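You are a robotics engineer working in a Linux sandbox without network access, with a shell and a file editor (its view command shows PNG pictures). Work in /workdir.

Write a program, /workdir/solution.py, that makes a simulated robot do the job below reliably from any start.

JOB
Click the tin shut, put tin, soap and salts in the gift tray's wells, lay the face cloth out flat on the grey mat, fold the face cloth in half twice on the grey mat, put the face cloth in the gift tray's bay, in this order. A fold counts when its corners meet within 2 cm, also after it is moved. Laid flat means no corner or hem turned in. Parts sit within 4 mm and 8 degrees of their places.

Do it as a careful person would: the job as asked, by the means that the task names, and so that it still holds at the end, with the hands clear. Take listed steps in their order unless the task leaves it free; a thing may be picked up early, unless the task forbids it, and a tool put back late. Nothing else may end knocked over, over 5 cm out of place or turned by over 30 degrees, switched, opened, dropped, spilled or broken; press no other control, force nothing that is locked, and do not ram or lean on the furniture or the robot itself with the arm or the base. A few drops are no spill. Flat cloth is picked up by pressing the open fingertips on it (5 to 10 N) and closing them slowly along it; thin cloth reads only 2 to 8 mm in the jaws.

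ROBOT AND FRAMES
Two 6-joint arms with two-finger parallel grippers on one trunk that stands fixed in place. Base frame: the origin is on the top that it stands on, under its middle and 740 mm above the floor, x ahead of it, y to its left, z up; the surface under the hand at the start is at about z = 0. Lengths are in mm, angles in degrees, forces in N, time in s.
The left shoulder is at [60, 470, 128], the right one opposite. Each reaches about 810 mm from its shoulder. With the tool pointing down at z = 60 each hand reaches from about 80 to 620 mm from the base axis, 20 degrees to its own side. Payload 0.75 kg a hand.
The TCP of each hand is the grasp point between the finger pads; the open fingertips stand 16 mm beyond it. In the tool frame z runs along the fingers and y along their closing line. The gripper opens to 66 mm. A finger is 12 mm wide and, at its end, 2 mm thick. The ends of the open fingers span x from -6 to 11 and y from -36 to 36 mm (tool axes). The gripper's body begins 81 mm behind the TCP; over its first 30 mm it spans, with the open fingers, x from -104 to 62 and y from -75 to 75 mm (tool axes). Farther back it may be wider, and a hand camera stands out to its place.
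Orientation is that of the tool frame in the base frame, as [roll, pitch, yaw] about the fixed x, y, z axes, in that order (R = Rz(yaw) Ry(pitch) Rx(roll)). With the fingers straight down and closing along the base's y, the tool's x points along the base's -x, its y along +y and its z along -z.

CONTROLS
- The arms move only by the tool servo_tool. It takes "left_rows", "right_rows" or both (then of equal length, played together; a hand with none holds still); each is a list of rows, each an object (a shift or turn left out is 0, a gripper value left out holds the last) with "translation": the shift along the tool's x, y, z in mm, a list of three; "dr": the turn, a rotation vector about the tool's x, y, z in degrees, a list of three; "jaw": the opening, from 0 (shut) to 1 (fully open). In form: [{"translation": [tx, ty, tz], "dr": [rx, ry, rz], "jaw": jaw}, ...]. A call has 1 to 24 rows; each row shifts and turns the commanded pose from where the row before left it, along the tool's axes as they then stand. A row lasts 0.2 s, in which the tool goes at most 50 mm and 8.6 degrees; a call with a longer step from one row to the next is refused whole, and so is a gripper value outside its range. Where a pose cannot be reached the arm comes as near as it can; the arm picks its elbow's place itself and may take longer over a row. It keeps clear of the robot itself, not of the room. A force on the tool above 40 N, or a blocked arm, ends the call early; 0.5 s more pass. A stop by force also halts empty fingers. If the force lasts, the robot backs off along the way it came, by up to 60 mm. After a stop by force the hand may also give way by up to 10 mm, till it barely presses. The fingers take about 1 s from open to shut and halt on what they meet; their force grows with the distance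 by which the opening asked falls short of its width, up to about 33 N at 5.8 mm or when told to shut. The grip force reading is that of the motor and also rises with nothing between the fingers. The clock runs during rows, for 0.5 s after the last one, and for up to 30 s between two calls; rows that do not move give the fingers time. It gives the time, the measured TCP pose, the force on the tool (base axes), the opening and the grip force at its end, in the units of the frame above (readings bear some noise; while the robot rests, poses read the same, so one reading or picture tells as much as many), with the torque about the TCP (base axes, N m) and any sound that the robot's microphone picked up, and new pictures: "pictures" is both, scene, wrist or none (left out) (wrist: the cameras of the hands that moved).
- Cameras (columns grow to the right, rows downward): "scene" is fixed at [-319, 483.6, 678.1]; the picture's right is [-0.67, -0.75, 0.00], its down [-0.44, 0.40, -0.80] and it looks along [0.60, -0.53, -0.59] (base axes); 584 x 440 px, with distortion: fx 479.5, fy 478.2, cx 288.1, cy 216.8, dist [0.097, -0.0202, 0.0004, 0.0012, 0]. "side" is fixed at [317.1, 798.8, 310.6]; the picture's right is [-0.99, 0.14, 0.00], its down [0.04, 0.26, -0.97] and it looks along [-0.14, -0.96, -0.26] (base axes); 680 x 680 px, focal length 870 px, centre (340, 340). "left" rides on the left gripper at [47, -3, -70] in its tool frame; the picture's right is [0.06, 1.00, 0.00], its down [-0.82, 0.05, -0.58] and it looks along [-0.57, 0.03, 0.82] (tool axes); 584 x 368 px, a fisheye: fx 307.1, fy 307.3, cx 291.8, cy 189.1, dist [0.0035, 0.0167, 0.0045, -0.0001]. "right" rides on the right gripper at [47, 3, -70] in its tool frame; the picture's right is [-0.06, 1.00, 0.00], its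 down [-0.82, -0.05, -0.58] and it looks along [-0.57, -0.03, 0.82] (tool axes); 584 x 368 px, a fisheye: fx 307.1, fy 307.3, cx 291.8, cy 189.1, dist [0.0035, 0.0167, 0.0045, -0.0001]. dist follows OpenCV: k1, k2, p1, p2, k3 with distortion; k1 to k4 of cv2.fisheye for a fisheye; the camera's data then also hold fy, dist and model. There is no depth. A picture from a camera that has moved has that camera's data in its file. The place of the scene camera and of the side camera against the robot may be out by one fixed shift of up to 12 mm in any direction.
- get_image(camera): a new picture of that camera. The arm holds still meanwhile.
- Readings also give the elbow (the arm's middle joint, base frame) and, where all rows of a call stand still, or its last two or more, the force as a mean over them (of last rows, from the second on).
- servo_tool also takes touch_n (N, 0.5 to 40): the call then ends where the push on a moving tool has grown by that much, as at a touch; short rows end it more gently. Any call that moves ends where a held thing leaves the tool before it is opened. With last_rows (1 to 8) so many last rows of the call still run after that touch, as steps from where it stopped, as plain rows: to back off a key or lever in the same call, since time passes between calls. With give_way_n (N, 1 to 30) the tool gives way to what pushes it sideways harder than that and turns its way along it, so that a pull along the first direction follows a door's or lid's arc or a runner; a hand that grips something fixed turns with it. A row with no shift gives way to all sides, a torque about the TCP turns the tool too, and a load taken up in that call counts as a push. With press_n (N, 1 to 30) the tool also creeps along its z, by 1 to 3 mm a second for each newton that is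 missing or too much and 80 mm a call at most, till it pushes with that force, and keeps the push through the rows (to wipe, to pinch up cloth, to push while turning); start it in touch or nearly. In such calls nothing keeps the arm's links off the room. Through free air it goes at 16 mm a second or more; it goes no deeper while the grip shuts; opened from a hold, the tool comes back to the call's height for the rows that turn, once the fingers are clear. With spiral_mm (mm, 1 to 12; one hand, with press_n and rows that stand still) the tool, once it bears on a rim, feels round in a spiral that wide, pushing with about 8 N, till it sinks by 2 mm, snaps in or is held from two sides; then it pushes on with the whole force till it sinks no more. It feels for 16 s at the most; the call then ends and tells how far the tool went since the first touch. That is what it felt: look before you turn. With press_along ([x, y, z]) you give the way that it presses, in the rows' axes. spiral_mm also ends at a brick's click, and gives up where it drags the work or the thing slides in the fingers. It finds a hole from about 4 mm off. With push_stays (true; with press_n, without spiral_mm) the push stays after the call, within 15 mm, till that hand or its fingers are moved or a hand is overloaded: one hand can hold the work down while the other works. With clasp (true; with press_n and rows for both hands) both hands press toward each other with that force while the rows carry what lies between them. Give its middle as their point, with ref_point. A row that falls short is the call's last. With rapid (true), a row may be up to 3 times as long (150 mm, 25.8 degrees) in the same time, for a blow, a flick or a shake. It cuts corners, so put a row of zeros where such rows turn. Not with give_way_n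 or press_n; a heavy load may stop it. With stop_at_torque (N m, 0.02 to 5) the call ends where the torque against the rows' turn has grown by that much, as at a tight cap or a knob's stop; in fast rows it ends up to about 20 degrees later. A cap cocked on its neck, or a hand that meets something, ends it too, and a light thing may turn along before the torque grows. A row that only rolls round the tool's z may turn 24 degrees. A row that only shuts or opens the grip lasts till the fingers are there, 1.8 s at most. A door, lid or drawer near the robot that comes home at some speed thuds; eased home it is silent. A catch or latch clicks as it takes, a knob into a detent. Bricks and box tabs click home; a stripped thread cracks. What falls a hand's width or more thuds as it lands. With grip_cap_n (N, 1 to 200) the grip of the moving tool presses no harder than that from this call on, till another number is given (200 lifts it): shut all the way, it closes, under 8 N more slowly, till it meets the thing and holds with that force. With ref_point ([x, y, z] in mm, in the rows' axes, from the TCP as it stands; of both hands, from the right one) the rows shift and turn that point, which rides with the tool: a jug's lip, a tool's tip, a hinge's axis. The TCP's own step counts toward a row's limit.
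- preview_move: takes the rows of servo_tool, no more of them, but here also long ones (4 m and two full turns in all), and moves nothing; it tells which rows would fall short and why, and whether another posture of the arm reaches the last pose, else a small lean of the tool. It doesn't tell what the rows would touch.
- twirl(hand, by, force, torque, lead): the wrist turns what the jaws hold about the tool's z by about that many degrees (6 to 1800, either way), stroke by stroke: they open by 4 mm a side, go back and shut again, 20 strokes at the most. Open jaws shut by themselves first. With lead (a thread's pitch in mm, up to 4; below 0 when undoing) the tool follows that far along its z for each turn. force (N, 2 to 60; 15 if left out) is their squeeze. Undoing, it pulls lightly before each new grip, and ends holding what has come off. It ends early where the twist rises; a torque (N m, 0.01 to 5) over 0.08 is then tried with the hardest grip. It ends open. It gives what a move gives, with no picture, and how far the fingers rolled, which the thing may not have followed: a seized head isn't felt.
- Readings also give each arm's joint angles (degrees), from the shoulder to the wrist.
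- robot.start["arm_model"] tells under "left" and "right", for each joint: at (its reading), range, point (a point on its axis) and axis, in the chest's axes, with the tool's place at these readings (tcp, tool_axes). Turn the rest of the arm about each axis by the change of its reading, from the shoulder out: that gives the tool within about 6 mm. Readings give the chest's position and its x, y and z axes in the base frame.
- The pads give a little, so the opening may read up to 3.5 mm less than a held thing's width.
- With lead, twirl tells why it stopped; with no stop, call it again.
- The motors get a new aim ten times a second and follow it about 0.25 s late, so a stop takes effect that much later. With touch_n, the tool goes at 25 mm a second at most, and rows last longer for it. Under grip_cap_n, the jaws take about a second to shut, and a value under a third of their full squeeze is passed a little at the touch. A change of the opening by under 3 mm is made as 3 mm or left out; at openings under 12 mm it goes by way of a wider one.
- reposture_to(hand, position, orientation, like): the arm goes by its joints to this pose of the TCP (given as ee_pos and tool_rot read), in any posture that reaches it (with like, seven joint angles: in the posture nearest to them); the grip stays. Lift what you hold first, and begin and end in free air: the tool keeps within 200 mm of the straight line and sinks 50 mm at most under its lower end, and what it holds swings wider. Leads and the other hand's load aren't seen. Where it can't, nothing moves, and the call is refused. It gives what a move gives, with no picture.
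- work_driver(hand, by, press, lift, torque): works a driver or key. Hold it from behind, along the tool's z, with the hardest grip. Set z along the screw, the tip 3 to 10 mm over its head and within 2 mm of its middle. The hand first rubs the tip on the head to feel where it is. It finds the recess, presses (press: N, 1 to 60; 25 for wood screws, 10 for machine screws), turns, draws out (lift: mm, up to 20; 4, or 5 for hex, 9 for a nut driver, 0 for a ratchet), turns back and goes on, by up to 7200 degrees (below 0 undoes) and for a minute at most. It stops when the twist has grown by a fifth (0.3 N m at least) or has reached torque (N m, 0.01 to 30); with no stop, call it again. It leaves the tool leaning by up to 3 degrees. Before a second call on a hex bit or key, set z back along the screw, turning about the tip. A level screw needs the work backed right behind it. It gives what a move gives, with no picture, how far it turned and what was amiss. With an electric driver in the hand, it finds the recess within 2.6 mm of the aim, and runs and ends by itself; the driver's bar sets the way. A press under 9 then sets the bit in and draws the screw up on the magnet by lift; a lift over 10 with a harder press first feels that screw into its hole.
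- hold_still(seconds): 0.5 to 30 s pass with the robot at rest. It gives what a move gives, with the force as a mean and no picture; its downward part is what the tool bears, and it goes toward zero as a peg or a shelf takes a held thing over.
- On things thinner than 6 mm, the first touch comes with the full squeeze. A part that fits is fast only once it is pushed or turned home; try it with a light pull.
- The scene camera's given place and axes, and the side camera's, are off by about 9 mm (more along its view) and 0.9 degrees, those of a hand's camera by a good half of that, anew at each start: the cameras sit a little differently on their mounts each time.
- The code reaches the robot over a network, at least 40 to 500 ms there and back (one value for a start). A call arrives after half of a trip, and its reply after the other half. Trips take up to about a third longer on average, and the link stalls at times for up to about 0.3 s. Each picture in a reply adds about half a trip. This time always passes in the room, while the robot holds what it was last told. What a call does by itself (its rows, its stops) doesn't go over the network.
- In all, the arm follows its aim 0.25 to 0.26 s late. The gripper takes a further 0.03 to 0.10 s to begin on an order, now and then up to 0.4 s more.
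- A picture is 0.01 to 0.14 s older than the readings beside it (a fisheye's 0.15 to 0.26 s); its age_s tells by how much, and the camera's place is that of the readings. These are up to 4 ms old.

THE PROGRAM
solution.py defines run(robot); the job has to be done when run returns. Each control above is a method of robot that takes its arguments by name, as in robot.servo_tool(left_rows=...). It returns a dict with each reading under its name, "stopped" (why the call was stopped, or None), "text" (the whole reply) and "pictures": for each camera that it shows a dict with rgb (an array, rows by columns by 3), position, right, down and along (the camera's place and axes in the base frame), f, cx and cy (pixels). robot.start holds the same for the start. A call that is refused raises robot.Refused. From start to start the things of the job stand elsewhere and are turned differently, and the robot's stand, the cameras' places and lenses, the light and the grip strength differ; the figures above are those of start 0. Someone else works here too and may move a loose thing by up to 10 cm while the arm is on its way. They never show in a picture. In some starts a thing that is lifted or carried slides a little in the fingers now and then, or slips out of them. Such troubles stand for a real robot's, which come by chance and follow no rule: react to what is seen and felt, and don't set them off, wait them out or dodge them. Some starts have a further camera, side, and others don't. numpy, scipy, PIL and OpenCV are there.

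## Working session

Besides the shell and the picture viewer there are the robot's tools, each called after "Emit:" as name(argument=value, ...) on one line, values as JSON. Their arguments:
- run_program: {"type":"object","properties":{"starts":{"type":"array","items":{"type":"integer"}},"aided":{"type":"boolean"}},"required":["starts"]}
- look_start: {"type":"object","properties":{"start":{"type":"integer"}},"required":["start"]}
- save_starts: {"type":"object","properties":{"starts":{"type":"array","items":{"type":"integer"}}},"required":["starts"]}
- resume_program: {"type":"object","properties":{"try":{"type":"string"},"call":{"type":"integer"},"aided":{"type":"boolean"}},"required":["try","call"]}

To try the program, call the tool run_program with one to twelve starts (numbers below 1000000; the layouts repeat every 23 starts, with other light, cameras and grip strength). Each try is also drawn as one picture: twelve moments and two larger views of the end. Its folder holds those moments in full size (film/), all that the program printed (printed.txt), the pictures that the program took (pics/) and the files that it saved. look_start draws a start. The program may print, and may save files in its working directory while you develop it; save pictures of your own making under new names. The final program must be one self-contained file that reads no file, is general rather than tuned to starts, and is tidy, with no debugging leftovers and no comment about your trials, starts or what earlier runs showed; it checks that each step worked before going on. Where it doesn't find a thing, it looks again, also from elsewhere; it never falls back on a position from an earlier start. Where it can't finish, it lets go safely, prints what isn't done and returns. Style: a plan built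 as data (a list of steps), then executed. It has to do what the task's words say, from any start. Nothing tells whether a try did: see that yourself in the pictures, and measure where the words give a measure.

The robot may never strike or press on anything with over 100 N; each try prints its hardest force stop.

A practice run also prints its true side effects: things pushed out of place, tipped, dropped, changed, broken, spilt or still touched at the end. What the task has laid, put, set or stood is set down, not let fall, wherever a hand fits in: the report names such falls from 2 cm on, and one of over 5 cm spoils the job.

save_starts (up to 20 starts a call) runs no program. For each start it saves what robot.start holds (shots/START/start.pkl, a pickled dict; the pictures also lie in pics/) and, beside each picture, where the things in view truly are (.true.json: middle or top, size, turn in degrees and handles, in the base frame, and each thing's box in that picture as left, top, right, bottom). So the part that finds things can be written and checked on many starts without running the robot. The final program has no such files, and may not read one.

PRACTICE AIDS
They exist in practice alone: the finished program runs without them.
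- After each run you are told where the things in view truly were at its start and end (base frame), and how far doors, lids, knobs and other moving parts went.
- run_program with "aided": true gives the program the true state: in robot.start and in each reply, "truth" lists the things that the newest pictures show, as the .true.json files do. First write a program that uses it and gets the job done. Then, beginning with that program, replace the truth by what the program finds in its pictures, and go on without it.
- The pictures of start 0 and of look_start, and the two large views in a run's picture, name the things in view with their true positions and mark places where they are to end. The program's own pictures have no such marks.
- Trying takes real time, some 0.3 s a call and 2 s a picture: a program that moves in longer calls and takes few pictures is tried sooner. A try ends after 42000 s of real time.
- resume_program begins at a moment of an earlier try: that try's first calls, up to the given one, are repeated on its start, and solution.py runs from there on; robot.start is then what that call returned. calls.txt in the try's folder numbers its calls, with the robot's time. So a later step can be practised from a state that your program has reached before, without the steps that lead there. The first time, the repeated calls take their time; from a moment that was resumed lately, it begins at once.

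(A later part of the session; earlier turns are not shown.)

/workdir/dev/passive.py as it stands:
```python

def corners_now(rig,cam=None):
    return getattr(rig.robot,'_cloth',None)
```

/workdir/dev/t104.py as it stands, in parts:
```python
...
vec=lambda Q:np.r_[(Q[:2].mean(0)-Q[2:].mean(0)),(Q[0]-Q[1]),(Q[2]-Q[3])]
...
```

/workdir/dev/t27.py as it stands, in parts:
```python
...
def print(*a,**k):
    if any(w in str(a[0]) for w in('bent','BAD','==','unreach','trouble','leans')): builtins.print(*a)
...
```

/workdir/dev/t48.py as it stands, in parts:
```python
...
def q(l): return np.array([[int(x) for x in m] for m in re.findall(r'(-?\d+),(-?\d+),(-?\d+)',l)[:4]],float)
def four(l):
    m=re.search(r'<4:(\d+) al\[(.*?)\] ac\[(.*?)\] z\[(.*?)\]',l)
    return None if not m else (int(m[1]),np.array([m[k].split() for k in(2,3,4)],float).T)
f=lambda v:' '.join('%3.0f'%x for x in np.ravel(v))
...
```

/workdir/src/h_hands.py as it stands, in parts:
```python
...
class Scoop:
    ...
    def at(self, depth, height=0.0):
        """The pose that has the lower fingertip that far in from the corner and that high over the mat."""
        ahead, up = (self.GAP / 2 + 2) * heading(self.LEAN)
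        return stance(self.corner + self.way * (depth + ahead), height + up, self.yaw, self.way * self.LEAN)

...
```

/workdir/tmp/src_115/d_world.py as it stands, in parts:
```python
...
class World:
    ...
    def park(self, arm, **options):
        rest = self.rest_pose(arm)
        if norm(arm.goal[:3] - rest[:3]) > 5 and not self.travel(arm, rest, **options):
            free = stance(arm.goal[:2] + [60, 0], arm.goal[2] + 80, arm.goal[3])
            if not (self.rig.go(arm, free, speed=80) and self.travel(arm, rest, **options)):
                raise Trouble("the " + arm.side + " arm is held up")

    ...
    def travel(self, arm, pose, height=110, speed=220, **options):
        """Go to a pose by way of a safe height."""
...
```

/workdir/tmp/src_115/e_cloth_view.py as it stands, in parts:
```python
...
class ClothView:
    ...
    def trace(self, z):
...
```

```bash
cd /workdir && cat dev/t104.py; grep "^!" runs/127_start782/trace.txt | sed -n '/step lay/,$p' | cut -c1-260; cat dev/tell.py
```

```text
import sys,re,glob,numpy as np,itertools
exec(open('/workdir/dev/t48.py').read().split('import os')[0]); exec(open('/workdir/dev/ends.py').read())
vec=lambda Q:np.r_[(Q[:2].mean(0)-Q[2:].mean(0)),(Q[0]-Q[1]),(Q[2]-Q[3])]
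def cor(v): m,A,B=v[...,:2],v[...,2:4],v[...,4:]; return np.stack([m+A/2,m-A/2,B/2,-B/2],-2)
def mx(v): Q=cor(v); return np.linalg.norm(Q[...,:,None,:]-Q[...,None,:,:],axis=-1).max((-1,-2))
def data(runs):
    M,B=[],[]
    for r in runs:
        if r in ENDS:
            for s,(m,C) in ENDS[r].items():
                C=np.array(C,float); o=C[:,:2].mean(0)-m; a=np.arctan2(o[1],o[0])-np.pi/4
                al=np.array([np.cos(a),np.sin(a)]); ac=np.array([al[1],-al[0]]); B.append(vec((C[:,:2]-C[:,:2].mean(0))@np.array([al,ac]).T))
            continue
        for d in sorted(glob.glob('/workdir/runs/%03d_*'%r)):
            T=[l[1:].strip() for l in open(d+'/trace.txt') if l.startswith('!')]
            for tag,X in(('wiped',M),('bay',B)):
                l=[four(l) for l in T if l.startswith(tag)]
                if l and l[-1]: X.append(vec(l[-1][1][:,:2]))
    return np.array(M),np.array(B)
if __name__=='__main__':
    M,B=data(list(map(int,sys.argv[1:]))); print('p t A B'); print('mat',len(M),M.mean(0),M.std(0),(mx(M)<=20).mean()); print('bay',len(B),B.mean(0),B.std(0),(mx(B)<=20).mean())
    rng=np.random.default_rng(0); J=lambda X:(X[None]+rng.normal(0,1.3,(150,)+X.shape)).reshape(-1,6); m,b=J(M),J(B)
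    def ev(p,t,s,u):
        d=np.r_[p,t,s,s+u,s,s-u]; return (mx(m+d)<=20).mean(),(mx(b+d)<=20).mean()
    print('now',np.round(np.array(ev(0,0,0,0))*100))
    res=sorted(((np.prod(ev(*k)),k) for k in itertools.product((-3,-1.5,0,1.5),(-1.5,0,1.5,3),(-2,-1,0,1),(-6,-4,-2,0))),reverse=True)
    for r,k in res[:10]: print('p t skew over',k,'%.3f'%r,np.round(np.array(ev(*k))*100))
    for k in [(0,0,0,-2),(0,0,0,-4),(0,1.5,0,0),(0,1.5,0,-2)]: print(k,np.round(np.array(ev(*k))*100))
! step lay 209
!  sheet 0.75 [288. 277. 190. 260.] 30.5 True <0.76 [255 275 272 172]>
!  swing [ 244. -196.] [190. -52.]
!  sheet 0.99 [279. 276. 279. 279.] 4.0 True <1.00 [277 276 275 268]>
!  place [-111.   -4.] 4 92
!  draw [ 208. -168.] [-119.   -4.]
!  sheet 0.99 [276. 281. 279. 280.] 3.7 True <1.00 [275 271 276 272]>
!  place [-2. -2.] 3 -19
!  plan 56 [(12, 45, 4), (0, 45, 8)] 5,-278,3 -271,-276,4 -276,-5,3 0,-6,5
!  corner [-0.3 -1.3]
!  corner [-2.8  2.1]
!  took [4.3, 7.8] [array([-7., -5.,  4.]), array([-4.,  2.,  2.])] -18,-281,3 -263,-270,5 -259,-13,6 -22,-5,5
!  taut [array([395.9, -46. ,   8.7]), array([ 402.3, -262.2,   12.1])] 3,-276,3 -242,-269,15 -245,-12,11 -7,1,5
!  corner [6.4 2.6]
!  corner [1.4 3.2]
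!  apex ['41.6', '42.1'] 9,-278,3 -144,-275,104 -146,-7,96 -1,-2,5
!  down [array([1., 1., 0.]), array([2., 0., 1.])] 9,-278,3 -56,-269,36 -59,-6,34 -1,-2,5
!  open 9,-278,3 -2,-268,45 -17,-13,49 0,-2,5
!  done 9,-278,3 13,-274,12 -5,0,15 0,-2,6 <0.50 [ 11 275  11 276]>
!  strip [283. 137. 278. 140.] 3.5
!  lined [  0. -23.] [ -0. -16.] <0.50 [ 10 275  10 276]>
!  strip [286. 139. 282. 137.] 2.8
!  plan 15 [(0, 45, 4)] -282,0,3 -279,-3,12 -4,2,15 -6,-2,6
!  corner [-3.4  0.7]
!  took [9.8] [array([1., 5., 5.])] -290,19,3 -282,7,11 -26,-4,15 -29,-8,6
!  taut [array([ 209.5, -321.5,   17.3])] -273,21,23 -267,8,26 -13,-9,15 -14,-13,6
!  corner [ -5.2 -11.3]
!  apex ['52.1'] -161,26,115 -154,13,119 -2,-3,15 -4,-7,6
!  down [array([-1., -1.,  0.])] -59,21,59 -50,5,54 -2,-3,15 -4,-7,6
!  open -19,1,58 9,3,44 -2,-3,14 -4,-7,6
!  done 5,-5,20 18,-6,14 -2,-5,8 -4,-7,3 <4:22 al[ 1 14 -6 -8] ac[ 1  0  1 -1] z[20 14  8  3] top39>
!  wiped 5,-5,20 18,-6,14 -2,-5,8 -4,-7,3 <4:22 al[ 1 14 -6 -8] ac[ 1  0  1 -1] z[20 14  8  3] top39>
!  square [141. 136. 154. 142.] 1.8
!  lines 0.034
!  stroked <4:22 al[ 2 14 -6 -8] ac[ 0  0  1 -1] z[20 14  8  3] top39> [147. -92.]
!  stroked <4:23 al[ 2 14 -7 -9] ac[-1  1  2 -1] z[20 14  8  3] top38> [147. -92.]
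!  square [141. 138. 155. 142.] 3.4
!  slid 70 <4:23 al[ 2 14 -7 -9] ac[-1  2  1 -2] z[20 14  8  3] top38>
!  square [141. 138. 154. 142.] 3.3
!  stack [ 194. -118.] -46 [ -0. -15.] <4:23 al[ 2 14 -7 -9] ac[-1  1  1 -2] z[20 14  8  3] top38>
!  under 1.9 [7. 7.] [[9.0, 1.0, 17.0, 16.0], [-10.0, -0.0, -14.0, -18.0]]
!  took 8.2 [49. 28. 23.  0.] LOSS [-12.  13.  -2.  18.]
!  hang 8.2 <4:22 al[-1 13 -3 -8] ac[-6 10 -6  2] z[248 225 221 200] top248> [ 317.  135.  223. -167.    3.  -13.] [ 287.  264.   19. -167.    3.  -13.]
!  laid 8.2 <4:24 al[-2  6  1 -4] ac[-8 15 -6  0] z[72 52 46 25] top72>
!  free <4:28 al[  3  16  -8 -12] ac[-1  2  0  0] z[26 13 13  9] top39>
!  bay <4:28 al[  3  16  -8 -12] ac[-1  2  0  0] z[25 12 13  9] top40> [11.  5.]
!  square [143. 138. 151. 140.] 7.1

def corners_now(rig,cam='side'):
    r=rig.robot
    o=r.get_image(camera=cam if cam in r.start['pictures'] else 'scene'); t=truth(o,'face cloth')
    if t is None: t=truth(r.get_image(camera='scene'),'face cloth')
    return t
def tell(F,way=None):
    t=corners_now(F.world.rig)
    if t is None: return 'unseen'
    C=np.array(t['own_corners']); print('   cloth',C.astype(int).tolist(),t['lies_open'],t['top_z'])
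    D=norm(C[:,None,:2]-C[None,:,:2]); o=t['lies_open']
    if D.max()<120:
        a=np.array([0,1.]) if way is None else way; Q=(C[:,:2]-C[:,:2].mean(0))@np.array([a,-across(a)]).T
        return '<4:%.0f al%s ac%s z%s top%.0f>'%(D.max(),Q[:,0].round().astype(int),Q[:,1].round().astype(int),C[:,2].astype(int),t['top_z'])
    if max(D[1,2],D[0,3])<60: return '<2: %s %s>'%((C[2]-C[1]).astype(int),(C[3]-C[0]).astype(int))
    return '<%.2f %s>'%(o,norm(C-np.roll(C,-1,0)).round().astype(int))
```

```bash
cd /workdir && cat > dev/t128.py <<'E'
exec(open('/workdir/dev/t104.py').read().split('if __name__')[0])
K={71:(8.2,-1.4,37),76:(8.2,-3.4,37),83:(8.2,-3.4,37),84:(8.2,-3.4,37),94:(7.6,-3.4,37),96:(7.1,-1.6,41),104:(7.2,-2.2,41),126:(7.2,-2.2,41),127:(7.5,-3.4,36),74:(7.1,-1.6,41),81:(8.2,-3.4,37)}
nums=lambda s:np.array(re.findall(r'-?\d+\.?\d*',s),float)
def load(runs):
    R=[]
    for r in runs:
        for d in sorted(glob.glob('/workdir/runs/%03d_*'%r)):
            T=[l[1:].strip() for l in open(d+'/trace.txt') if l.startswith('!')]
            w=[i for i,l in enumerate(T) if l.startswith('wiped') and four(l)]
            if not w: continue
            w=w[0]; pl=[i for i in range(w) if T[i].startswith('plan')]
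            if len(pl)<2: continue
            S=T[pl[-1]:w+1]; g=lambda t,S=S:[l for l in S if l.startswith(t)]
            try:
                o=dict(run=r,start=int(d.split('start')[1]),v=vec(four(T[w])[1][:,:2]),mx=four(T[w])[0],z0=four(T[w])[1][0,2])
                o['strip']=nums([l for l in T[:pl[-1]] if l.startswith('strip')][-1])
                o['square']=nums([l for l in T[w:] if l.startswith('square')][0])
                o['draw']=nums(S[0])[0]; o['tilt']=nums(S[0])[1:4]; o['P']=q(S[0].split(']')[-1]); o['gap']=nums(g('took')[0])[0]; o['off']=nums(g('took')[0])[1:4]; o['K']=q(g('took')[0].split(']')[-1])
                o['lack']=nums(g('apex')[0])[0]; o['A']=q(g('apex')[0].split(']')[-1]); o['D']=q(g('down')[0].split(']')[-1]); o['dn']=nums(g('down')[0])[:3]
                o['c']=[nums(l) if 'None' not in l else np.zeros(2) for l in g('corner')]; o['W']=q(T[w]); o['Tt']=q(g('taut')[0].split(']')[-1])
                R.append(o)
            except Exception as e: print(d,e)
    return R
if __name__=='__main__':
    R=load(list(map(int,sys.argv[1].split(','))))
    for o in R:
        P=o['P']; print('%3d %3d mx%3d'%(o['run'],o['start'],o['mx']),f(o['v']),'z%2d'%o['z0'],'| s',f([P[1,0]-P[0,0],P[2,0]-P[3,0]]),'gap%5.1f lack%3.0f'%(o['gap'],o['lack']),'dr%3d'%o['draw'],f(o['tilt']),'| strip',f(o['strip']),'| sq',f(o['square']),'| dn',f(o['D'][:2,0]-o['D'][2:,0].mean()), 'K',f((o['K']-P)[:2,:2]))
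E
python3 dev/t128.py 94,96,104,126,127
```

```text
 94 502 mx 12  -6   0  -6  10   4   6 z23 | s   9   5 gap  7.6 lack 50 dr 10   0  45   8 | strip 285 139 282 141   3 | sq 141 140 143 139   4 | dn -55 -11 K  -6  12   2   7
 94 527 mx 20 -12  -2  -6  14  10   9 z28 | s  13   9 gap  7.5 lack 44 dr 10   0  45   8 | strip 283 138 287 142   6 | sq 140 141 146 138  10 | dn -46 -18 K   1  16 -15  10
 94 550 mx 16  -6   2 -15   5   2   6 z23 | s   7   1 gap 10.1 lack 48 dr 10   0  45   4 | strip 284 140 281 140   4 | sq 139 137 148 140   3 | dn -62 -38 K  -5   9  -9  11
 94 601 mx 20 -12  -2  -7  14   8  10 z28 | s  12   7 gap  6.5 lack 41 dr 10   0  45   8 | strip 284 140 283 140   6 | sq 139 141 147 140  10 | dn -46 -21 K   1  17 -13   9
 94 602 mx 15   3   5 -15  -1   3   7 z21 | s   6   1 gap  8.2 lack 54 dr 10   0  45   8 | strip 286 141 281 138   4 | sq 137 137 152 142   3 | dn -64 -47 K  -3  14  -2   7
 94 603 mx 17  -5   2  -9   4  11  13 z25 | s  12  11 gap  8.1 lack 46 dr 10   0  45   8 | strip 283 141 285 135  11 | sq 139 137 146 138   5 | dn -62  -8 K  -8  18   1   5
 94 604 mx 15  -1   2 -15   4   5  10 z27 | s  10   6 gap  9.2 lack 48 dr 14   0  45   8 | strip 285 141 283 138   7 | sq 137 136 149 139   3 | dn -50 -16 K  18   9 -14  12
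 94 605 mx 16  -2   4 -15   4   6   9 z24 | s  10   5 gap 11.0 lack 51 dr 10   0  45   4 | strip 287 141 285 140   6 | sq 141 137 147 138   3 | dn -56 -42 K  -2  10  -9   9
 94 606 mx 15   2   6 -13   3   6   8 z21 | s   8   5 gap  7.2 lack 55 dr 10   0  45   8 | strip 286 139 287 136   6 | sq 137 136 151 137   3 | dn -60 -43 K  -7  21  -8  12
 94 607 mx 15  -6  -1 -13   9   4   5 z24 | s   7   5 gap  7.8 lack 47 dr 10   0  45   8 | strip 283 139 277 141   3 | sq 139 139 145 138   4 | dn -61  -8 K  -9  14  -1   4
 94 703 mx 20   0  10 -12  10   9  12 z23 | s  11   9 gap  6.0 lack 40 dr 22   0  45   4 | strip 285 141 283 141   6 | sq 143 136 147 137   5 | dn -30 -16 K   2   5   2   7
 94 706 mx 13  -5   4  -9   2   7  10 z22 | s  11   8 gap  8.4 lack 49 dr 10   0  45   8 | strip 285 141 283 137   9 | sq 140 138 145 138   4 | dn -60 -24 K  -4  10   6   5
 96 621 mx 14   0   2 -14   2   6   8 z21 | s   9   5 gap  7.0 lack 58 dr 13   0  45   4 | strip 286 140 285 138   5 | sq 137 134 151 138   2 | dn -68 -46 K  -4  22  -6  10
 96 622 mx 16  -1  10 -15   2   5   6 z25 | s   7   6 gap  7.6 lack 50 dr 15   0  45   4 | strip 286 140 282 137   5 | sq 140 139 147 135   4 | dn -53 -28 K  23  10  -1  14
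 96 623 mx 16  -2   6 -16   5   6   4 z22 | s   6   7 gap 10.8 lack 49 dr 10   0  45   8 | strip 286 140 281 140   4 | sq 140 137 148 139   3 | dn -52 -42 K   3  10  -6   9
 96 624 mx 12  -3   4  -9   4   7   9 z25 | s   9   6 gap  8.4 lack 49 dr 10   0  45   8 | strip 284 140 281 136   6 | sq 140 140 143 135   4 | dn -62 -24 K  -7  12  -1   6
 96 625 mx 18   2  10 -16   0   4   8 z22 | s   7   3 gap  7.8 lack 49 dr 10   0  45   8 | strip 284 140 279 137   4 | sq 137 140 151 138   7 | dn -58 -40 K   7   6  -2   8
 96 626 mx 24  -6  15 -16   7  10   7 z24 | s   9   9 gap 10.1 lack 35 dr 10   0  45  12 | strip 284 140 284 138   6 | sq 145 150 142 134  14 | dn -65 -46 K  17   9  -7   7
 96 627 mx 12   2   4  -8   5   6  10 z21 | s   9   5 gap  7.9 lack 51 dr 10   0  45   4 | strip 285 140 285 140   6 | sq 136 136 151 138   2 | dn -42 -38 K  -3  19  -4   7
 96 628 mx 14   4   7 -13   3   2   5 z21 | s   6   2 gap  7.8 lack 48 dr 10   0  45   8 | strip 282 140 277 139   3 | sq 137 135 151 138   2 | dn -69 -55 K  -4  18  -6  10
 96 630 mx 15   4   6 -15   0   0   5 z21 | s   5   0 gap  7.2 lack 50 dr 10   0  45   0 | strip 278 140 277 138   4 | sq 136 136 151 141   3 | dn -70 -52 K  -6  20  -7  10
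 96 631 mx 14   2   4 -14   4   5   4 z21 | s   7   4 gap  9.0 lack 53 dr 10   0  45   8 | strip 285 139 282 140   2 | sq 137 136 154 139   3 | dn -56 -43 K  -6  19  -6  11
 96 632 mx 13  -4   2 -10   6   4  12 z24 | s   9   4 gap  8.1 lack 50 dr 21   0  45   4 | strip 286 141 280 141   4 | sq 142 138 144 140   3 | dn -63 -19 K  -6  14   5   5
 96 633 mx 18  -6   8 -14   4   4  10 z23 | s  10   5 gap  8.5 lack 51 dr 10   0  45   8 | strip 283 140 282 136   5 | sq 143 139 144 135   4 | dn -67 -29 K  -7  13   5   4
104 724 mx 13  -4   2 -10   8   6  10 z23 | s  10   5 gap 10.1 lack 49 dr 18   0  45   4 | strip 287 141 283 140   5 | sq 141 137 145 140   3 | dn -59 -18 K  -5  10  10   3
104 725 mx 17  -7   2 -17   1   1   4 z22 | s   3   1 gap  8.4 lack 48 dr 10   0  45   4 | strip 282 142 276 139   3 | sq 140 134 147 140   3 | dn -64 -50 K  -7  12 -11  10
104 726 mx 12   0   1 -10   5   4   7 z22 | s   7   2 gap  8.1 lack 51 dr 27   0  45   4 | strip 285 139 279 140   4 | sq 137 137 149 140   2 | dn -58 -50 K  -2  15  -4   8
104 727 mx 21  11  -5 -15  -1   5   3 z19 | s   6   5 gap 10.4 lack 50 dr 10   0  45   8 | strip 286 137 278 141   3 | sq 141 140 151 141   3 | dn -63 -56 K  -3  12  -5   9
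104 728 mx 14  -6  -3  -8   7   8  11 z23 | s  12   7 gap  9.4 lack 47 dr 10   0  45   8 | strip 285 140 284 140   7 | sq 139 140 143 139   4 | dn -59 -11 K  -8  13   3   6
104 729 mx 16   0   9 -16   1   4   3 z26 | s   6   3 gap  8.5 lack 49 dr 10   0  45   4 | strip 286 141 282 137   4 | sq 138 139 151 138   4 | dn -46 -36 K  15  14  -7  15
104 730 mx 18  -1   6 -11  10   7  14 z24 | s  14   8 gap  9.0 lack 47 dr 24   0  45   4 | strip 285 142 283 139   8 | sq 141 140 146 133   4 | dn -50  -7 K   1  10  -3   5
104 731 mx 21 -11  -2  -9   4   7  14 z21 | s  11   7 gap  9.1 lack 50 dr 10   0  45   4 | strip 287 141 283 138   6 | sq 141 137 145 140   6 | dn -60 -14 K  -8  14   3   6
104 732 mx 15  -3   5  -7   9   7   9 z23 | s  11   7 gap  8.2 lack 49 dr 10   0  45   4 | strip 284 140 283 137   6 | sq 141 137 143 137   3 | dn -60 -10 K  -7  13  -4   6
104 733 mx 18  -3   4 -17  -5   3   4 z22 | s   6   4 gap  8.2 lack 49 dr 10   0  45   8 | strip 282 138 279 136   4 | sq 137 135 148 139   4 | dn -72 -44 K  18   9  -4   8
104 734 mx 19 -10  -4  -8   6   7   8 z22 | s  11   6 gap  8.4 lack 50 dr 10   0  45   4 | strip 285 139 288 141   5 | sq 140 141 145 141   7 | dn -58 -14 K  -6  11  -6   9
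104 735 mx 16  -9   2  -5  14   7   8 z22 | s  11   6 gap  7.5 lack 47 dr 19   0  45   0 | strip 284 139 280 139   5 | sq 140 138 145 140   6 | dn -56 -14 K  -4   8  -4   6
126 760 mx 13  -7   4  -5   2   7   9 z22 | s  10   5 gap  9.5 lack 52 dr 11   0  45   4 | strip 285 140 286 135   6 | sq 141 137 146 138   5 | dn -58 -24 K  -5  14   3   7
126 761 mx 19   1   8 -19  -2   5   6 z24 | s   7   6 gap 10.1 lack 44 dr 10   0  45   8 | strip 282 139 277 137   5 | sq 137 140 151 138   6 | dn -68 -27 K  19  11 -11  12
126 762 mx 15  -5   3 -13   5   7   5 z25 | s  10   6 gap  9.2 lack 48 dr 10   0  45   8 | strip 287 140 282 140   4 | sq 140 135 147 139   3 | dn -54 -56 K  15   5 -11   8
126 763 mx 15   2   7 -15   1   2   7 z22 | s   6   2 gap 10.6 lack 51 dr 10   0  45   4 | strip 283 139 279 137   2 | sq 136 137 150 137   5 | dn -66 -52 K  -2  12  -2   6
126 764 mx 19 -11  -1  -9   5   7  11 z26 | s  12   8 gap  9.7 lack 50 dr 10   0  45   8 | strip 286 143 285 138   9 | sq 142 139 147 143   6 | dn -64 -12 K -10  16   1   5
126 765 mx 16  -1   4 -11  12   7   8 z21 | s  12   6 gap  8.6 lack 49 dr 10   0  45   4 | strip 285 139 284 142   5 | sq 137 139 147 138   3 | dn -44  -6 K   9   7   7   7
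126 766 mx 15  -4   6 -15   3   6   8 z22 | s   9   5 gap  9.5 lack 51 dr 10   0  45   4 | strip 285 140 284 138   4 | sq 142 138 146 133   4 | dn -62 -25 K  -6  13   0   7
126 767 mx 16  -2   9 -16   1   4   7 z22 | s   7   4 gap  6.5 lack 53 dr 10   0  45   8 | strip 285 140 283 138   5 | sq 140 142 144 136   6 | dn -56 -52 K   2  17 -12  16
126 768 mx 16  -7  -2  -9   4   7   8 z23 | s  10   6 gap  8.2 lack 48 dr 10   0  45   8 | strip 284 139 279 140   5 | sq 140 136 143 140   4 | dn -63 -12 K  -8  14   3   4
126 769 mx 18  -7  -2 -15   4   7  11 z23 | s   9   8 gap  8.0 lack 48 dr 10   0  45   8 | strip 286 142 283 140   8 | sq 140 137 147 140   3 | dn -63 -22 K  -8  15   3   6
126 770 mx 15  -4   4 -14   6   5   8 z23 | s   9   5 gap  8.0 lack 46 dr 26   0  45   0 | strip 283 139 281 140   6 | sq 141 136 145 138   4 | dn -56 -13 K  -6  11   3   7
126 776 mx 16  -3   5 -11   9   7  11 z25 | s  13   7 gap  8.5 lack 48 dr 23   0  45   4 | strip 285 141 286 141   8 | sq 141 138 147 136   2 | dn -50  -8 K  -1   9  -6   5
127 777 mx 13  -2   2 -12   6   6   8 z24 | s  11   7 gap  8.0 lack 51 dr 10   0  45   8 | strip 286 138 284 137   5 | sq 137 136 146 135   3 | dn -63 -26 K  -7  14   0   6
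127 778 mx 14   0   4 -14   3   5   8 z25 | s  10   4 gap  7.7 lack 49 dr 10   0  45   4 | strip 284 140 281 139   5 | sq 137 136 148 135   2 | dn -52 -14 K  -3   9   5   5
127 779 mx 13  -1   5 -11   7   7   9 z25 | s  11   6 gap  8.5 lack 36 dr 10   0  45  12 | strip 283 140 285 140   6 | sq 137 135 147 139   3 | dn -40  -6 K   8  13   4  13
127 780 mx 18  -2   7  -8  17   7   5 z26 | s  12   7 gap  7.0 lack 42 dr 10   0  45   8 | strip 285 139 285 142   6 | sq 140 138 148 136   4 | dn -48 -32 K   0  12 -12   6
127 781 mx 31  -2  16 -15  20   8   8 z27 | s  11   8 gap  9.3 lack 38 dr 17   0  45   4 | strip 286 139 284 141   5 | sq 145 135 146 138   8 | dn -40 -35 K   1  16 -10   9
127 782 mx 22  14   0 -13   1   2   2 z20 | s   3   2 gap  9.8 lack 52 dr 15   0  45   4 | strip 286 139 282 137   3 | sq 141 136 154 142   2 | dn -56 -47 K  -8  19  -3  10
127 783 mx 13  -1   5 -13   3   7   7 z22 | s  11   7 gap 10.1 lack 50 dr 13   0  45   8 | strip 285 140 285 139   5 | sq 138 137 149 137   3 | dn -60 -22 K  -8  16   5   8
127 784 mx 19  10  -2 -14  -2   3   4 z21 | s   6   4 gap  8.4 lack 50 dr 10   0  45   8 | strip 284 138 277 137   4 | sq 136 137 150 142   4 | dn -68 -44 K   0  12  -5   9
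127 785 mx 13  -3  -4  -9   6   7  10 z26 | s   9   6 gap  8.2 lack 48 dr 10   0  45  12 | strip 284 140 281 142   6 | sq 137 139 145 137   2 | dn -60 -28 K  -9  16   0   6
127 786 mx 15   0   4 -15   2   6  12 z23 | s   9   5 gap  8.8 lack 46 dr 10   0  45  12 | strip 283 142 282 138   6 | sq 136 139 151 141   4 | dn -59 -19 K  -5  13   6   4
127 787 mx 19  -4  -2  -8   4  12  14 z27 | s  15  13 gap  6.2 lack 38 dr 10   0  45  12 | strip 285 142 288 138  11 | sq 139 138 146 140   4 | dn -40 -20 K  -1  21 -14  10
127 788 mx 13  -2  -2 -12   6   6   7 z24 | s  10   5 gap  8.6 lack 48 dr 10   0  45   8 | strip 285 140 282 141   5 | sq 136 136 150 138   3 | dn -58 -19 K  -9  15   1   5
```

```bash
cd /workdir && cat > dev/t129.py <<'E'
exec(open('/workdir/dev/t128.py').read().split("if __name__=='__main__':\n    R=load")[0])
import subprocess
K={71:(-1.4,37),74:(-1.6,41),76:(-3.4,37),81:(-3.4,37),83:(-3.4,37),84:(-3.4,37),94:(-3.4,37),96:(-1.6,41),104:(-2.2,41),126:(-2.2,41),127:(-3.4,36)}
R=[o for o in load(list(map(int,sys.argv[1].split(',')))) if o['mx']<40]
def feats(o):
    s=o['strip']; P=o['P']; c=o['c']
    return dict(misfit=min(s[4],12),near=s[2],far=s[0],wl=s[1],wr=s[3],lack=o['lack'],gap=o['gap'],draw=o['draw'],et=o['tilt'][2],ox=o['off'][0],oy=o['off'][1],oz=o['off'][2],c1x=c[0][0],c1y=c[0][1],c2x=c[1][0],c2y=c[1][1],flap=K[o['run']][1],aside=K[o['run']][0],S=P[1,0]-P[0,0],SL=P[2,0]-P[3,0])
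F=[feats(o) for o in R]; names=list(F[0]); X=np.array([[x[n] for n in names] for x in F]); V=np.array([o['v'] for o in R]); print(len(X)); print(dict(zip(names,X.mean(0).round(1))))
def loo(cols,y):
    A=np.c_[np.ones(len(y)),X[:,cols]-X[:,cols].mean(0)]; H=A@np.linalg.pinv(A); b=np.linalg.pinv(A)@y
    return np.sqrt(np.mean(((y-A@b)/(1-np.diag(H)))**2)),b
for k,nm in enumerate('p t A_al A_ac B_al B_ac'.split()):
  for pool in (range(len(names)-2),range(len(names))):
    y=V[:,k]; cols=[]; best=y.std(); out='%s sd %.1f:'%(nm,best)
    while len(cols)<5:
        e,c=min((loo(cols+[c],y)[0],c) for c in pool if c not in cols)
        if e>best-0.03: break
        best=e; cols.append(c); out+=' %s(%.1f)'%(names[c],e)
    print(out,loo(cols,y)[1].round(2).tolist())
y=X[:,-2]; print('S',y.std(),loo([0,1],y),loo([0,1,2,3,4],y))
E
python3 dev/t129.py 71,74,76,81,83,84,94,96,104,126,127
```

```text
128
{'misfit': np.float64(5.6), 'near': np.float64(283.0), 'far': np.float64(284.8), 'wl': np.float64(139.8), 'wr': np.float64(138.9), 'lack': np.float64(47.7), 'gap': np.float64(8.4), 'draw': np.float64(12.1), 'et': np.float64(6.2), 'ox': np.float64(1.4), 'oy': np.float64(3.0), 'oz': np.float64(4.9), 'c1x': np.float64(-2.9), 'c1y': np.float64(-2.0), 'c2x': np.float64(-5.0), 'c2y': np.float64(-9.1), 'flap': np.float64(38.4), 'aside': np.float64(-2.6), 'S': np.float64(9.8), 'SL': np.float64(6.2)}
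p sd 4.4: oy(4.2) c2x(4.1) lack(4.1) flap(4.0) far(4.0) [-3.0, 0.83, 0.26, 0.27, -0.46, -0.49]
p sd 4.4: oy(4.2) SL(4.1) flap(4.0) [-3.0, 0.82, -0.57, -0.53]
t sd 4.1: c2y(4.0) wr(3.9) et(3.8) oy(3.7) c1x(3.7) [3.1, 0.56, -0.39, -0.29, 0.75, -0.44]
t sd 4.1: c2y(4.0) wr(3.9) et(3.8) oy(3.7) c1x(3.7) [3.1, 0.56, -0.39, -0.29, 0.75, -0.44]
A_al sd 3.9: c2x(3.7) oy(3.6) misfit(3.6) wl(3.4) gap(3.4) [-12.21, -0.33, -0.26, 0.68, -1.01, -0.63]
A_al sd 3.9: S(3.5) wl(3.4) c2y(3.3) [-12.21, 0.78, -0.7, -0.23]
A_ac sd 4.9: wr(3.9) lack(3.7) c2x(3.5) wl(3.4) far(3.3) [5.77, 0.8, -0.46, -0.46, -0.95, 0.66]
A_ac sd 4.9: wr(3.9) S(3.7) wl(3.6) c2y(3.5) c2x(3.4) [5.77, 0.98, 0.38, -0.8, 0.32, -0.32]
B_al sd 2.3: misfit(1.8) wr(1.7) wl(1.5) [6.23, 0.97, 0.33, -0.57]
B_al sd 2.3: SL(1.3) [6.23, 0.79]
B_ac sd 3.1: misfit(2.1) draw(2.0) wl(2.0) [8.18, 1.05, 0.14, 0.47]
B_ac sd 3.1: misfit(2.1) draw(2.0) wl(2.0) S(1.8) [8.18, 0.53, 0.11, 0.72, 0.4]
S 2.7936433844309834 (np.float64(1.7121069734453804), array([9.8, 0.7, 0.4])) (np.float64(1.4191658726090364), array([ 9.8,  0.9,  0.4, -0.3, -0.4,  0.4]))
```

```bash
cd /workdir && cat dev/e40.py dev/x40.sh tmp/var.py; cat dev/snap.py; cat dev/w.py | head -60; tail -32 runs/127_start777/calls.txt | cut -c1-150
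```

```text
def show(F,sc,tag,C0):
    C=trueC(F); K=np.array([sc.way,across(sc.way)]).T; arm=F.left; p=arm.pose()
    tip=(p[:2]-sc.at(0)[:2])@K; D=np.c_[(C[:,:2]-sc.corner)@K,C[:,2]]
    print('! %s tip%s z%.1f F%s'%(tag,tip.round(),p[2]-sc.at(0)[2],arm.force.round()),'in',D[:,0].round().astype(int),'side',D[:,1].round().astype(int),'z',D[:,2].astype(int))
def trial(F,lean=55,gap=50,path=(),speed=55,pics=False,skim=0.5,aside=0,lay=True,back=15,press=2):
    H,W,arm=F.hands,F.world,F.left; rig=W.rig; Scoop.LEAN,Scoop.GAP=lean,gap; sc=F.scoop(); side=across(sc.way)
    rig.robot.get_image(camera='scene'); C0=trueC(F); way=across(F.view.sheet.ahead); Q=rel(F,way)
    at=lambda d,s=0,h=0: shifted(sc.at(d,h),side*(s+aside))
    W.travel(arm,at(-back,0,50),height=150,jaw=gap,rest=0); rig.lower(arm,at(-back),(12,3),rest=0)
    rig.stay([arm],5,press_n=press,press_along=(-tool_frame(at(0))[2,:3]).tolist()); z=arm.pose()[2]-at(0)[2]+skim; 
    for seg in path:
        rig.go(arm,*[at(d,s,z+h) for d,s,h in seg],speed=speed,rest=2 if pics else 1,**({'pictures':'wrist'} if pics else {})); show(F,sc,'at',C0)
    rig.stay([arm],4,jaw=0); print('! took',arm.gap)
    C=trueC(F); T=arm.true_tool(); k=(carry(T,TIP)-C)@T[:3,2]; e=k+C0[:,:2]@sc.way-np.array([3,2,1,0])*6*math.radians(90-lean); print('! stick',k.round(),'LOSS',(e[:3].mean()-e).round(1))
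    if not lay: return
    H.carry({arm:[H.reach(arm,p) for p in sc.lift()]},90); end=shifted(sc.lift()[-1],-sc.way*30+[-20,50],13-212)
    H.carry({arm:[H.reach(arm,shifted(end,sc.way*r,z)) for r,z in F.LAYING]},90); rig.stay([arm],5,jaw=FULL_GAP); H.rise([arm])
    rig.robot.get_image(camera='scene'); d=rel(F,way)-Q; print('! free d0%s d12%s d3%s'%(d[0].round(),(d[1]-d[2]).round(),d[3].round()),tell(F,way))
def rel(F,way):
    C=trueC(F); B=C[:,:2]@np.array([way,-across(way)]).T; return B-B[1:3].mean(0)
def run(robot):
    key,v=TODO[variant()]; print('! V',key); F=restore(robot,*key)
    try: trial(F,**v)
    except Trouble as e: print('! trouble',e)
ECHO=2500
ECHO=900
cd /workdir; : > tmp/count.txt; dev/build.sh dev/tell.py dev/passive.py dev/w.py dev/snap.py dev/e40.py tmp/var.py
K=(116,757,'11')
TODO=[(K,dict(lay=False,speed=8,back=10,path=[[(40,0,0)]])),
(K,dict(lay=True,speed=10,back=10,path=[[(52,0,0)],[(36,0,0)]])),
]

def snap(F,tag):
    import pickle
    W,P=F.world,F.packer; names={TRAY:'TRAY',MAT:'MAT',LID:'LID',TIN:'TIN',SHUT_TIN:'SHUT_TIN',SOAP:'SOAP',SALTS:'SALTS'}
    pickle.dump(dict(n=W.rig.robot.n,arms=[a.__dict__ for a in W.arms],W={names[k]:v for k,v in W.places.items()},P={names[k]:v for k,v in P.places.items()},
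        seated=[names[k] for k in P.seated],F={k:v for k,v in F.__dict__.items() if v is None or isinstance(v,(np.ndarray,float,int))},
        view=None if F.view is None else {k:v for k,v in F.view.__dict__.items() if k!='camera'}),open('snap_%s.pkl'%tag,'wb'))
    print('   snap',tag,W.rig.robot.n)
def restore(robot,run,s,tag):
    import pickle
    d=pickle.load(open('/workdir/runs/%03d_start%d/snap_%s.pkl'%(run,s,tag),'rb')); rig=Rig.__new__(Rig); rig.robot,rig.reply,rig.snaps=robot,robot.start,0
    rig.left,rig.right=Arm.__new__(Arm),Arm.__new__(Arm)
    for a,x in zip((rig.left,rig.right),d['arms']): a.__dict__=x; a.update(robot.start)
    W=World(rig); g=globals(); W.places={g[k]:v for k,v in d['W'].items()}; P=Packer(W); P.places={g[k]:v for k,v in d['P'].items()}; P.seated={g[k] for k in d['seated']}
    F=Folder(W,P); F.__dict__.update(d['F'])
    if d['view']: F.view=ClothView.__new__(ClothView); F.view.__dict__=d['view']
    return F

def trueC(F):
    t=corners_now(F.world.rig); return np.array(t['own_corners'],float) if t else np.zeros((4,3))
def uv(F,way,o=None):
    C=trueC(F); Q=(C[:,:2]-(C[:,:2].mean(0) if o is None else o))@np.array([way,-across(way)]).T
    print('   true',C.astype(int).tolist(),'way',np.round(way,4).tolist(),'o',None if o is None else np.round(o,1).tolist())
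    return ' '.join('%d,%d,%d'%(round(a),round(b),round(z)) for (a,b),z in zip(Q,C[:,2]))
def variant():
    import fcntl
    with open('/workdir/tmp/count.txt','a+') as f:
        fcntl.flock(f,fcntl.LOCK_EX); f.seek(0); n=len(f.read()); f.write('x')
    return n
166 415.6 s servo_tool
167 421.2 s servo_tool
168 422.2 s servo_tool
169 423.2 s servo_tool
170 424.0 s servo_tool
171 427.0 s servo_tool
172 428.2 s servo_tool
173 430.5 s servo_tool
174 432.6 s servo_tool
175 438.1 s servo_tool
176 439.4 s servo_tool
177 442.1 s servo_tool
178 447.7 s servo_tool
179 449.7 s servo_tool
180 454.9 s servo_tool
181 456.3 s servo_tool
182 457.1 s servo_tool
183 458.8 s servo_tool
184 464.2 s servo_tool
185 467.0 s servo_tool
186 469.4 s servo_tool
187 471.4 s servo_tool
188 474.8 s servo_tool
189 478.8 s servo_tool
190 483.3 s servo_tool
191 485.5 s servo_tool
192 486.7 s servo_tool
193 492.1 s servo_tool
194 495.7 s servo_tool
195 498.4 s servo_tool
196 499.5 s servo_tool
197 503.9 s servo_tool
```

```bash
cd /workdir && for r in 117 118 119 120 121 122 123 124 125; do grep -h "^! S\|^!" runs/${r}_*/trace.txt | cut -c1-170 | head -12; echo; done
```

```text
! V (116, 757, '11')
! touch tip[-14.   1.] z2.0 F[-1.  5.  7.] in [14  6  6  7] side [ 0 -4  8 -3] z [21 15 10  5]
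! at tip[-1. -3.] z2.1 F[-2.  8.  3.] in [14  6  6  7] side [ 0 -4  8 -3] z [21 15 10  5]
! at tip[ 7. -1.] z2.0 F[-1.  7.  2.] in [14  6  6  8] side [ 0 -4  8 -3] z [21 16 10  6]
! at tip[17.  3.] z2.3 F[-2.  9.  2.] in [15  7  8 11] side [ 0 -5  9 -2] z [25 20 14 10]
! at tip[24. -2.] z2.1 F[-0.  8.  3.] in [15  7 10 13] side [-2 -5  7 -4] z [28 24 18 13]
! at tip[31. -2.] z2.1 F[-2.  9.  4.] in [16  8 13 19] side [-1 -5  7 -4] z [31 27 19 14]
! at tip[39. -2.] z2.3 F[-3.  9.  4.] in [18 10 15 20] side [ 0 -4  8 -2] z [36 33 25 18]
! at tip[55. -1.] z2.1 F[-2. 10.  4.] in [21 14 18 23] side [-1 -5  8 -2] z [45 42 34 25]
! at tip[51.  3.] z1.9 F[  1. -12.  -0.] in [19 11 13 19] side [ 0 -3 11  1] z [43 40 33 25]
! at tip[43.  5.] z1.9 F[  3. -10.  -2.] in [18  9 12 15] side [-2 -5 10 -2] z [40 37 30 23]
! at tip[34.  5.] z2.1 F[  3. -11.  -2.] in [16  9 11 13] side [-2 -5  9 -2] z [35 32 26 19]

! V (116, 757, '11')
! at tip[ 35. -11.] z2.1 F[-4. 10.  6.] in [16  9 12 17] side [ 0 -4 10 -2] z [34 30 22 17]
! took 8.8
! stick [39. 43. 32. 25.] LOSS [-2.2 -2.2  4.3  6.4]

! V (116, 757, '11')
! at tip[36. -7.] z2.1 F[-3. 10.  5.] in [18 10 13 16] side [ 0 -4 10 -2] z [35 32 24 18]
! took 8.8
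! stick [41. 45. 36. 31.] LOSS [-1.2 -1.8  3.   3.8]

! V (116, 757, '11')
! at tip[ 53. -12.] z2.2 F[-4. 12.  6.] in [22 15 17 33] side [ 0 -4  9 -2] z [40 37 26 18]
! at tip[40.  3.] z1.7 F[  0. -13.  -0.] in [19 12 13 26] side [ 1 -2 12  2] z [35 31 24 15]
! took 8.8
! stick [40. 44. 39. 22.] LOSS [-0.3 -0.4  0.7 12.2]

! V (116, 757, '11')
! at tip[55. -6.] z2.1 F[-4. 11.  4.] in [21 14 20 22] side [-1 -5  9 -3] z [46 43 34 27]
! at tip[41.  5.] z1.7 F[  2. -12.  -1.] in [17  9 13 14] side [-2 -5 11 -1] z [38 35 29 22]
! took 8.8
! stick [41. 45. 39. 33.] LOSS [-0.7 -0.7  1.4  2.1]

! V (116, 757, '11')
! at tip[36. -6.] z1.9 F[-3.  4.  2.] in [16  8 11 23] side [ 0 -5  9 -3] z [32 29 21 14]
! took 8.8
! stick [39. 43. 37. 21.] LOSS [-0.4 -1.   1.5 12.2]

! V (116, 757, '11')
! at tip[39. -2.] z1.9 F[-3. 10.  4.] in [16  9 12 19] side [ 0 -4 10  0] z [33 30 23 15]
! took 8.8
! stick [36. 42. 36. 27.] LOSS [-0.1 -0.9  1.   6.1]

! V (116, 757, '11')
! at tip[38. -5.] z2.0 F[-4.  7.  5.] in [18 10 14 17] side [ 1 -3 12 -1] z [36 33 24 19]
! took 9.0
! stick [47. 52. 45. 39.] LOSS [-0.7 -1.3  2.   3.2]

! V (116, 757, '11')
! at tip[52. -2.] z2.2 F[-4.  9.  4.] in [21 14 19 20] side [-1 -5 11 -1] z [44 41 34 26]
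! at tip[41.  5.] z2.0 F[  2. -10.  -1.] in [17  9 13 14] side [-2 -5 11 -1] z [38 35 29 22]
! took 8.8
! stick [41. 45. 39. 34.] LOSS [-0.5 -1.1  1.6  1.7]
! free d0[-5.  1.] d12[-3.  4.] d3[ 0. -3.] <4:18 al[-8 -2 10  0] ac[ 5 -2  2 -5] z[22 17 11  7] top37>
```

```bash
cd /workdir && grep -h "snap 11" runs/127_start777/trace.txt runs/127_start785/trace.txt runs/127_start781/trace.txt; python3 - <<'E'
s=open('dev/e40.py').read()
s=s.replace("    W.travel(arm,at(-back,0,50)","    W.park(F.right); W.travel(arm,at(-back,0,50)")
open('dev/e40.py','w').write(s)
E
cat > tmp/var.py <<'E'
K=(127,777,'11')
def saw(a,b,step,amp): 
    ds=np.arange(a,b,step if b>a else -step); return [(d,amp*(-1)**i,0) for i,d in enumerate(ds)]+[(b,0,0)]
TODO=[(K,dict(lay=False,speed=10,path=[[(0,0,0)],[(12,0,0)],[(24,0,0)],[(36,0,0)],[(52,0,0)],[(36,0,0)]])),
(K,dict(lay=False,speed=60,path=[saw(-10,12,3,9),saw(12,24,3,9),saw(24,36,3,9),saw(36,48,3,9)])),
(K,dict(lay=False,speed=10,lean=62,gap=60,path=[[(0,0,0)],[(12,0,0)],[(24,0,0)],[(36,0,0)],[(52,0,0)],[(36,0,0)]])),
(K,dict(lay=False,speed=10,skim=-2.5,path=[[(0,0,0)],[(12,0,0)],[(24,0,0)],[(36,0,0)],[(52,0,0)],[(36,0,0)]])),
]
E
bash dev/x40.sh; sed -n '/def move/,/def lower/p' src/b_rig.py; sed -n '/def play/,/return/p' src/b_rig.py | head -50
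```

```text
   snap 11 177
   snap 11 161
   snap 11 186
    def move(self, paths, speed=160.0, rest=1, jaw=None, **options):
        """Play `paths` (arm: list of poses, of equal length) together; True if not stopped."""
        tracks = {arm: [] for arm in paths}
        last = {arm: arm.goal for arm in paths}
        for poses in zip(*paths.values()):
            steps = [pose - last[arm] for arm, pose in zip(paths, poses)]
            count = max(1, *(math.ceil(max(norm(step[:3]) / (0.2 * speed), norm(step[3:]) / 7.0) - 1e-6)
                             for step in steps))
            for arm, step in zip(paths, steps):
                tracks[arm] += [last[arm] + step * (k + 1) / count for k in range(count)]
                last[arm] = tracks[arm][-1]
        return self.play({arm: track + track[-1:] * rest for arm, track in tracks.items()}, jaw, **options)

    def go(self, arm, *poses, **options):
        return self.move({arm: poses}, **options)

    def lower(self, arm, pose, heights, **options):
    def play(self, tracks, jaw=None, pictures=None, **options):
        length = len(next(iter(tracks.values())))
        for first in range(0, length, 24):
            arguments = dict(options)
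            if pictures and first + 24 >= length:
                arguments["pictures"] = pictures
            for arm, track in tracks.items():
                gaps = jaw.get(arm) if isinstance(jaw, dict) else jaw
                gaps = list(gaps) if np.ndim(gaps) else [gaps]
                gaps = (gaps + gaps[-1:] * length)[first:first + 24]
                arguments[arm.side + "_rows"] = self.rows(arm, track[first:first + 24], gaps)
            reply = self.call("servo_tool", **arguments)
            stopped = reply["stopped"] or ("out of reach" in reply["text"]
                                           and any(norm((arm.pose() - arm.goal)[:3]) > 15 for arm in tracks))
            if stopped or "press_n" in options:
                for arm in tracks:
                    arm.goal = arm.pose()
            if stopped:
                return False
```

Emit:
resume_program(try="127_start777", call=177, aided=true)

```text
start 777: the program ran to its end; ended at 474 s after 14 calls; force stops 0; side effects: face cloth is still touched; picture: runs/128_start777/film.png
truly, at the start (base frame, mm): scrub tin middle [299.0, 141.0, 23.0], turned 91.0 degrees; soap bar middle [391.0, 241.0, 20.0], turned 83.0 degrees; bath salt tube middle [295.0, 241.0, 37.0], turned 91.0 degrees; tin lid middle [396.0, 145.0, 12.0], turned 91.0 degrees; face cloth middle [273.0, -495.0, 21.0], its own corners [[248.0, -567.0, 7.0], [328.0, -507.0, 3.0], [301.0, -355.0, 3.0], [182.0, -551.0, 6.0]], 34% lying open; grey mat top [185.0, -160.0, 0.0], turned 90.0 degrees; gift tray's bay top [351.0, 192.0, 6.0], turned 91.0 degrees; gift tray middle [310.0, 191.0, 12.0], turned 91.0 degrees
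truly, at the end (base frame, mm): scrub tin middle [206.0, 121.0, 29.0], turned 87.0 degrees; soap bar middle [203.0, 195.0, 28.0], turned 92.0 degrees; bath salt tube middle [202.0, 265.0, 37.0], turned 92.0 degrees; tin lid middle [206.0, 121.0, 44.0], turned 91.0 degrees; face cloth middle [264.0, -207.0, 14.0], its own corners [[210.0, -148.0, 45.0], [209.0, -138.0, 46.0], [213.0, -138.0, 38.0], [225.0, -153.0, 26.0]], 26% lying open; grey mat top [185.0, -160.0, 0.0], turned 90.0 degrees; gift tray's bay top [351.0, 192.0, 6.0], turned 91.0 degrees; gift tray middle [310.0, 191.0, 12.0], turned 91.0 degrees; cotton bud pot middle [675.0, -430.0, 48.0], turned -75.0 degrees
wall 68 s | ! V (127, 777, '11') / ! at tip[-3. -5.] z1.4 F[-3. 11.  8.] in [11 -1  4  3] side [-4  1  4 -6] z [24 16 10  8] / ! at tip[10. -6.] z1.6 F[-4. 12.  8.] in [11 -1  4  4] side [-4  1  4 -6] z [25 17 11  9] / ! at tip[23. -3.] z1.4 F[-5. 12.  7.] in [13  1  8  9] side [-3  2  5 -3] z [30 27 18 14] / ! at tip[36. -0.] z1.6 F[-4. 11.  7.] in [14  4  9 22] side [-3  2  5 -1] z [36 33 24 14] / ! at tip[53.  1.] z1.6 F[-4. 12.  7.] in [20  9 15 36] side [-3  2  5  0] z [41 35 28 15] / ! at tip[42.  8.] z1.5 F[  1. -12.  -0.] in [18  7 10 29] side [-2  4  6  5] z [35 31 24 13] / ! took 8.8 / ! stick [42. 49. 42. 20.] LOSS [ 0.4  0.6 -1.  19.1]
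```

Emit:
resume_program(try="127_start777", call=177, aided=true)

```text
start 777: the program ran to its end; ended at 472 s after 12 calls; force stops 0; side effects: face cloth is still touched; picture: runs/129_start777/film.png
truly, at the start (base frame, mm): scrub tin middle [299.0, 141.0, 23.0], turned 91.0 degrees; soap bar middle [391.0, 241.0, 20.0], turned 83.0 degrees; bath salt tube middle [295.0, 241.0, 37.0], turned 91.0 degrees; tin lid middle [396.0, 145.0, 12.0], turned 91.0 degrees; face cloth middle [273.0, -495.0, 21.0], its own corners [[248.0, -567.0, 7.0], [328.0, -507.0, 3.0], [301.0, -355.0, 3.0], [182.0, -551.0, 6.0]], 34% lying open; grey mat top [185.0, -160.0, 0.0], turned 90.0 degrees; gift tray's bay top [351.0, 192.0, 6.0], turned 91.0 degrees; gift tray middle [310.0, 191.0, 12.0], turned 91.0 degrees
truly, at the end (base frame, mm): scrub tin middle [206.0, 121.0, 29.0], turned 87.0 degrees; soap bar middle [203.0, 195.0, 28.0], turned 92.0 degrees; bath salt tube middle [202.0, 265.0, 37.0], turned 92.0 degrees; tin lid middle [206.0, 121.0, 44.0], turned 91.0 degrees; face cloth middle [261.0, -205.0, 16.0], its own corners [[211.0, -149.0, 54.0], [210.0, -138.0, 53.0], [214.0, -140.0, 45.0], [210.0, -152.0, 40.0]], 26% lying open; grey mat top [185.0, -160.0, 0.0], turned 90.0 degrees; gift tray's bay top [351.0, 192.0, 6.0], turned 91.0 degrees; gift tray middle [310.0, 191.0, 12.0], turned 91.0 degrees; cotton bud pot middle [675.0, -430.0, 48.0], turned -75.0 degrees
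wall 63 s | ! V (127, 777, '11') / ! at tip[ 9. -8.] z1.6 F[-3. -5.  3.] in [11 -1  4  4] side [-4  1  4 -6] z [25 17 11  9] / ! at tip[28. 12.] z1.8 F[-0. -5.  0.] in [14  4  8 10] side [-3  2  6  0] z [34 32 24 16] / ! at tip[35. -1.] z1.5 F[-0. -3. -1.] in [14  5  9 14] side [-6 -2  0 -8] z [37 35 26 18] / ! at tip[44. -8.] z1.5 F[-2.  0.  4.] in [18  7 12 16] side [-5  0  0 -9] z [43 40 31 23] / ! took 8.8 / ! stick [50. 57. 49. 40.] LOSS [-0.3  0.3 -0.1  5.9]
```

Emit:
resume_program(try="127_start777", call=177, aided=true)

```text
start 777: the program ran to its end; ended at 474 s after 14 calls; force stops 0; side effects: face cloth is still touched; picture: runs/130_start777/film.png
truly, at the start (base frame, mm): scrub tin middle [299.0, 141.0, 23.0], turned 91.0 degrees; soap bar middle [391.0, 241.0, 20.0], turned 83.0 degrees; bath salt tube middle [295.0, 241.0, 37.0], turned 91.0 degrees; tin lid middle [396.0, 145.0, 12.0], turned 91.0 degrees; face cloth middle [273.0, -495.0, 21.0], its own corners [[248.0, -567.0, 7.0], [328.0, -507.0, 3.0], [301.0, -355.0, 3.0], [182.0, -551.0, 6.0]], 34% lying open; grey mat top [185.0, -160.0, 0.0], turned 90.0 degrees; gift tray's bay top [351.0, 192.0, 6.0], turned 91.0 degrees; gift tray middle [310.0, 191.0, 12.0], turned 91.0 degrees
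truly, at the end (base frame, mm): scrub tin middle [206.0, 121.0, 29.0], turned 87.0 degrees; soap bar middle [203.0, 195.0, 28.0], turned 92.0 degrees; bath salt tube middle [202.0, 265.0, 37.0], turned 92.0 degrees; tin lid middle [206.0, 121.0, 44.0], turned 91.0 degrees; face cloth middle [262.0, -207.0, 15.0], its own corners [[208.0, -149.0, 46.0], [206.0, -138.0, 47.0], [210.0, -139.0, 40.0], [219.0, -150.0, 32.0]], 26% lying open; grey mat top [185.0, -160.0, 0.0], turned 90.0 degrees; gift tray's bay top [351.0, 192.0, 6.0], turned 91.0 degrees; gift tray middle [310.0, 191.0, 12.0], turned 91.0 degrees; cotton bud pot middle [675.0, -430.0, 48.0], turned -75.0 degrees
wall 69 s | ! V (127, 777, '11') / ! at tip[-3. -4.] z1.4 F[-3. 10.  6.] in [11 -1  4  3] side [-4  1  4 -6] z [24 16 10  8] / ! at tip[11. -4.] z1.3 F[-3. 11.  6.] in [11 -1  4  4] side [-4  1  4 -6] z [25 18 12  9] / ! at tip[24. -1.] z1.3 F[-3. 10.  5.] in [13  1  6  8] side [-3  2  5 -2] z [29 26 18 12] / ! at tip[37. -0.] z1.5 F[-3. 10.  6.] in [13  2  7 22] side [-4  1  4 -2] z [34 30 21 12] / ! at tip[51.  0.] z1.5 F[-3. 11.  6.] in [17  4 10 32] side [-4  1  4 -1] z [39 30 23 14] / ! at tip[41.  6.] z1.4 F[  2. -12.  -1.] in [15  4  8 22] side [-2  2  6  5] z [35 31 24 14] / ! took 8.8 / ! stick [38. 47. 40. 24.] LOSS [ 1.   0.2 -1.2 13.4]
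```

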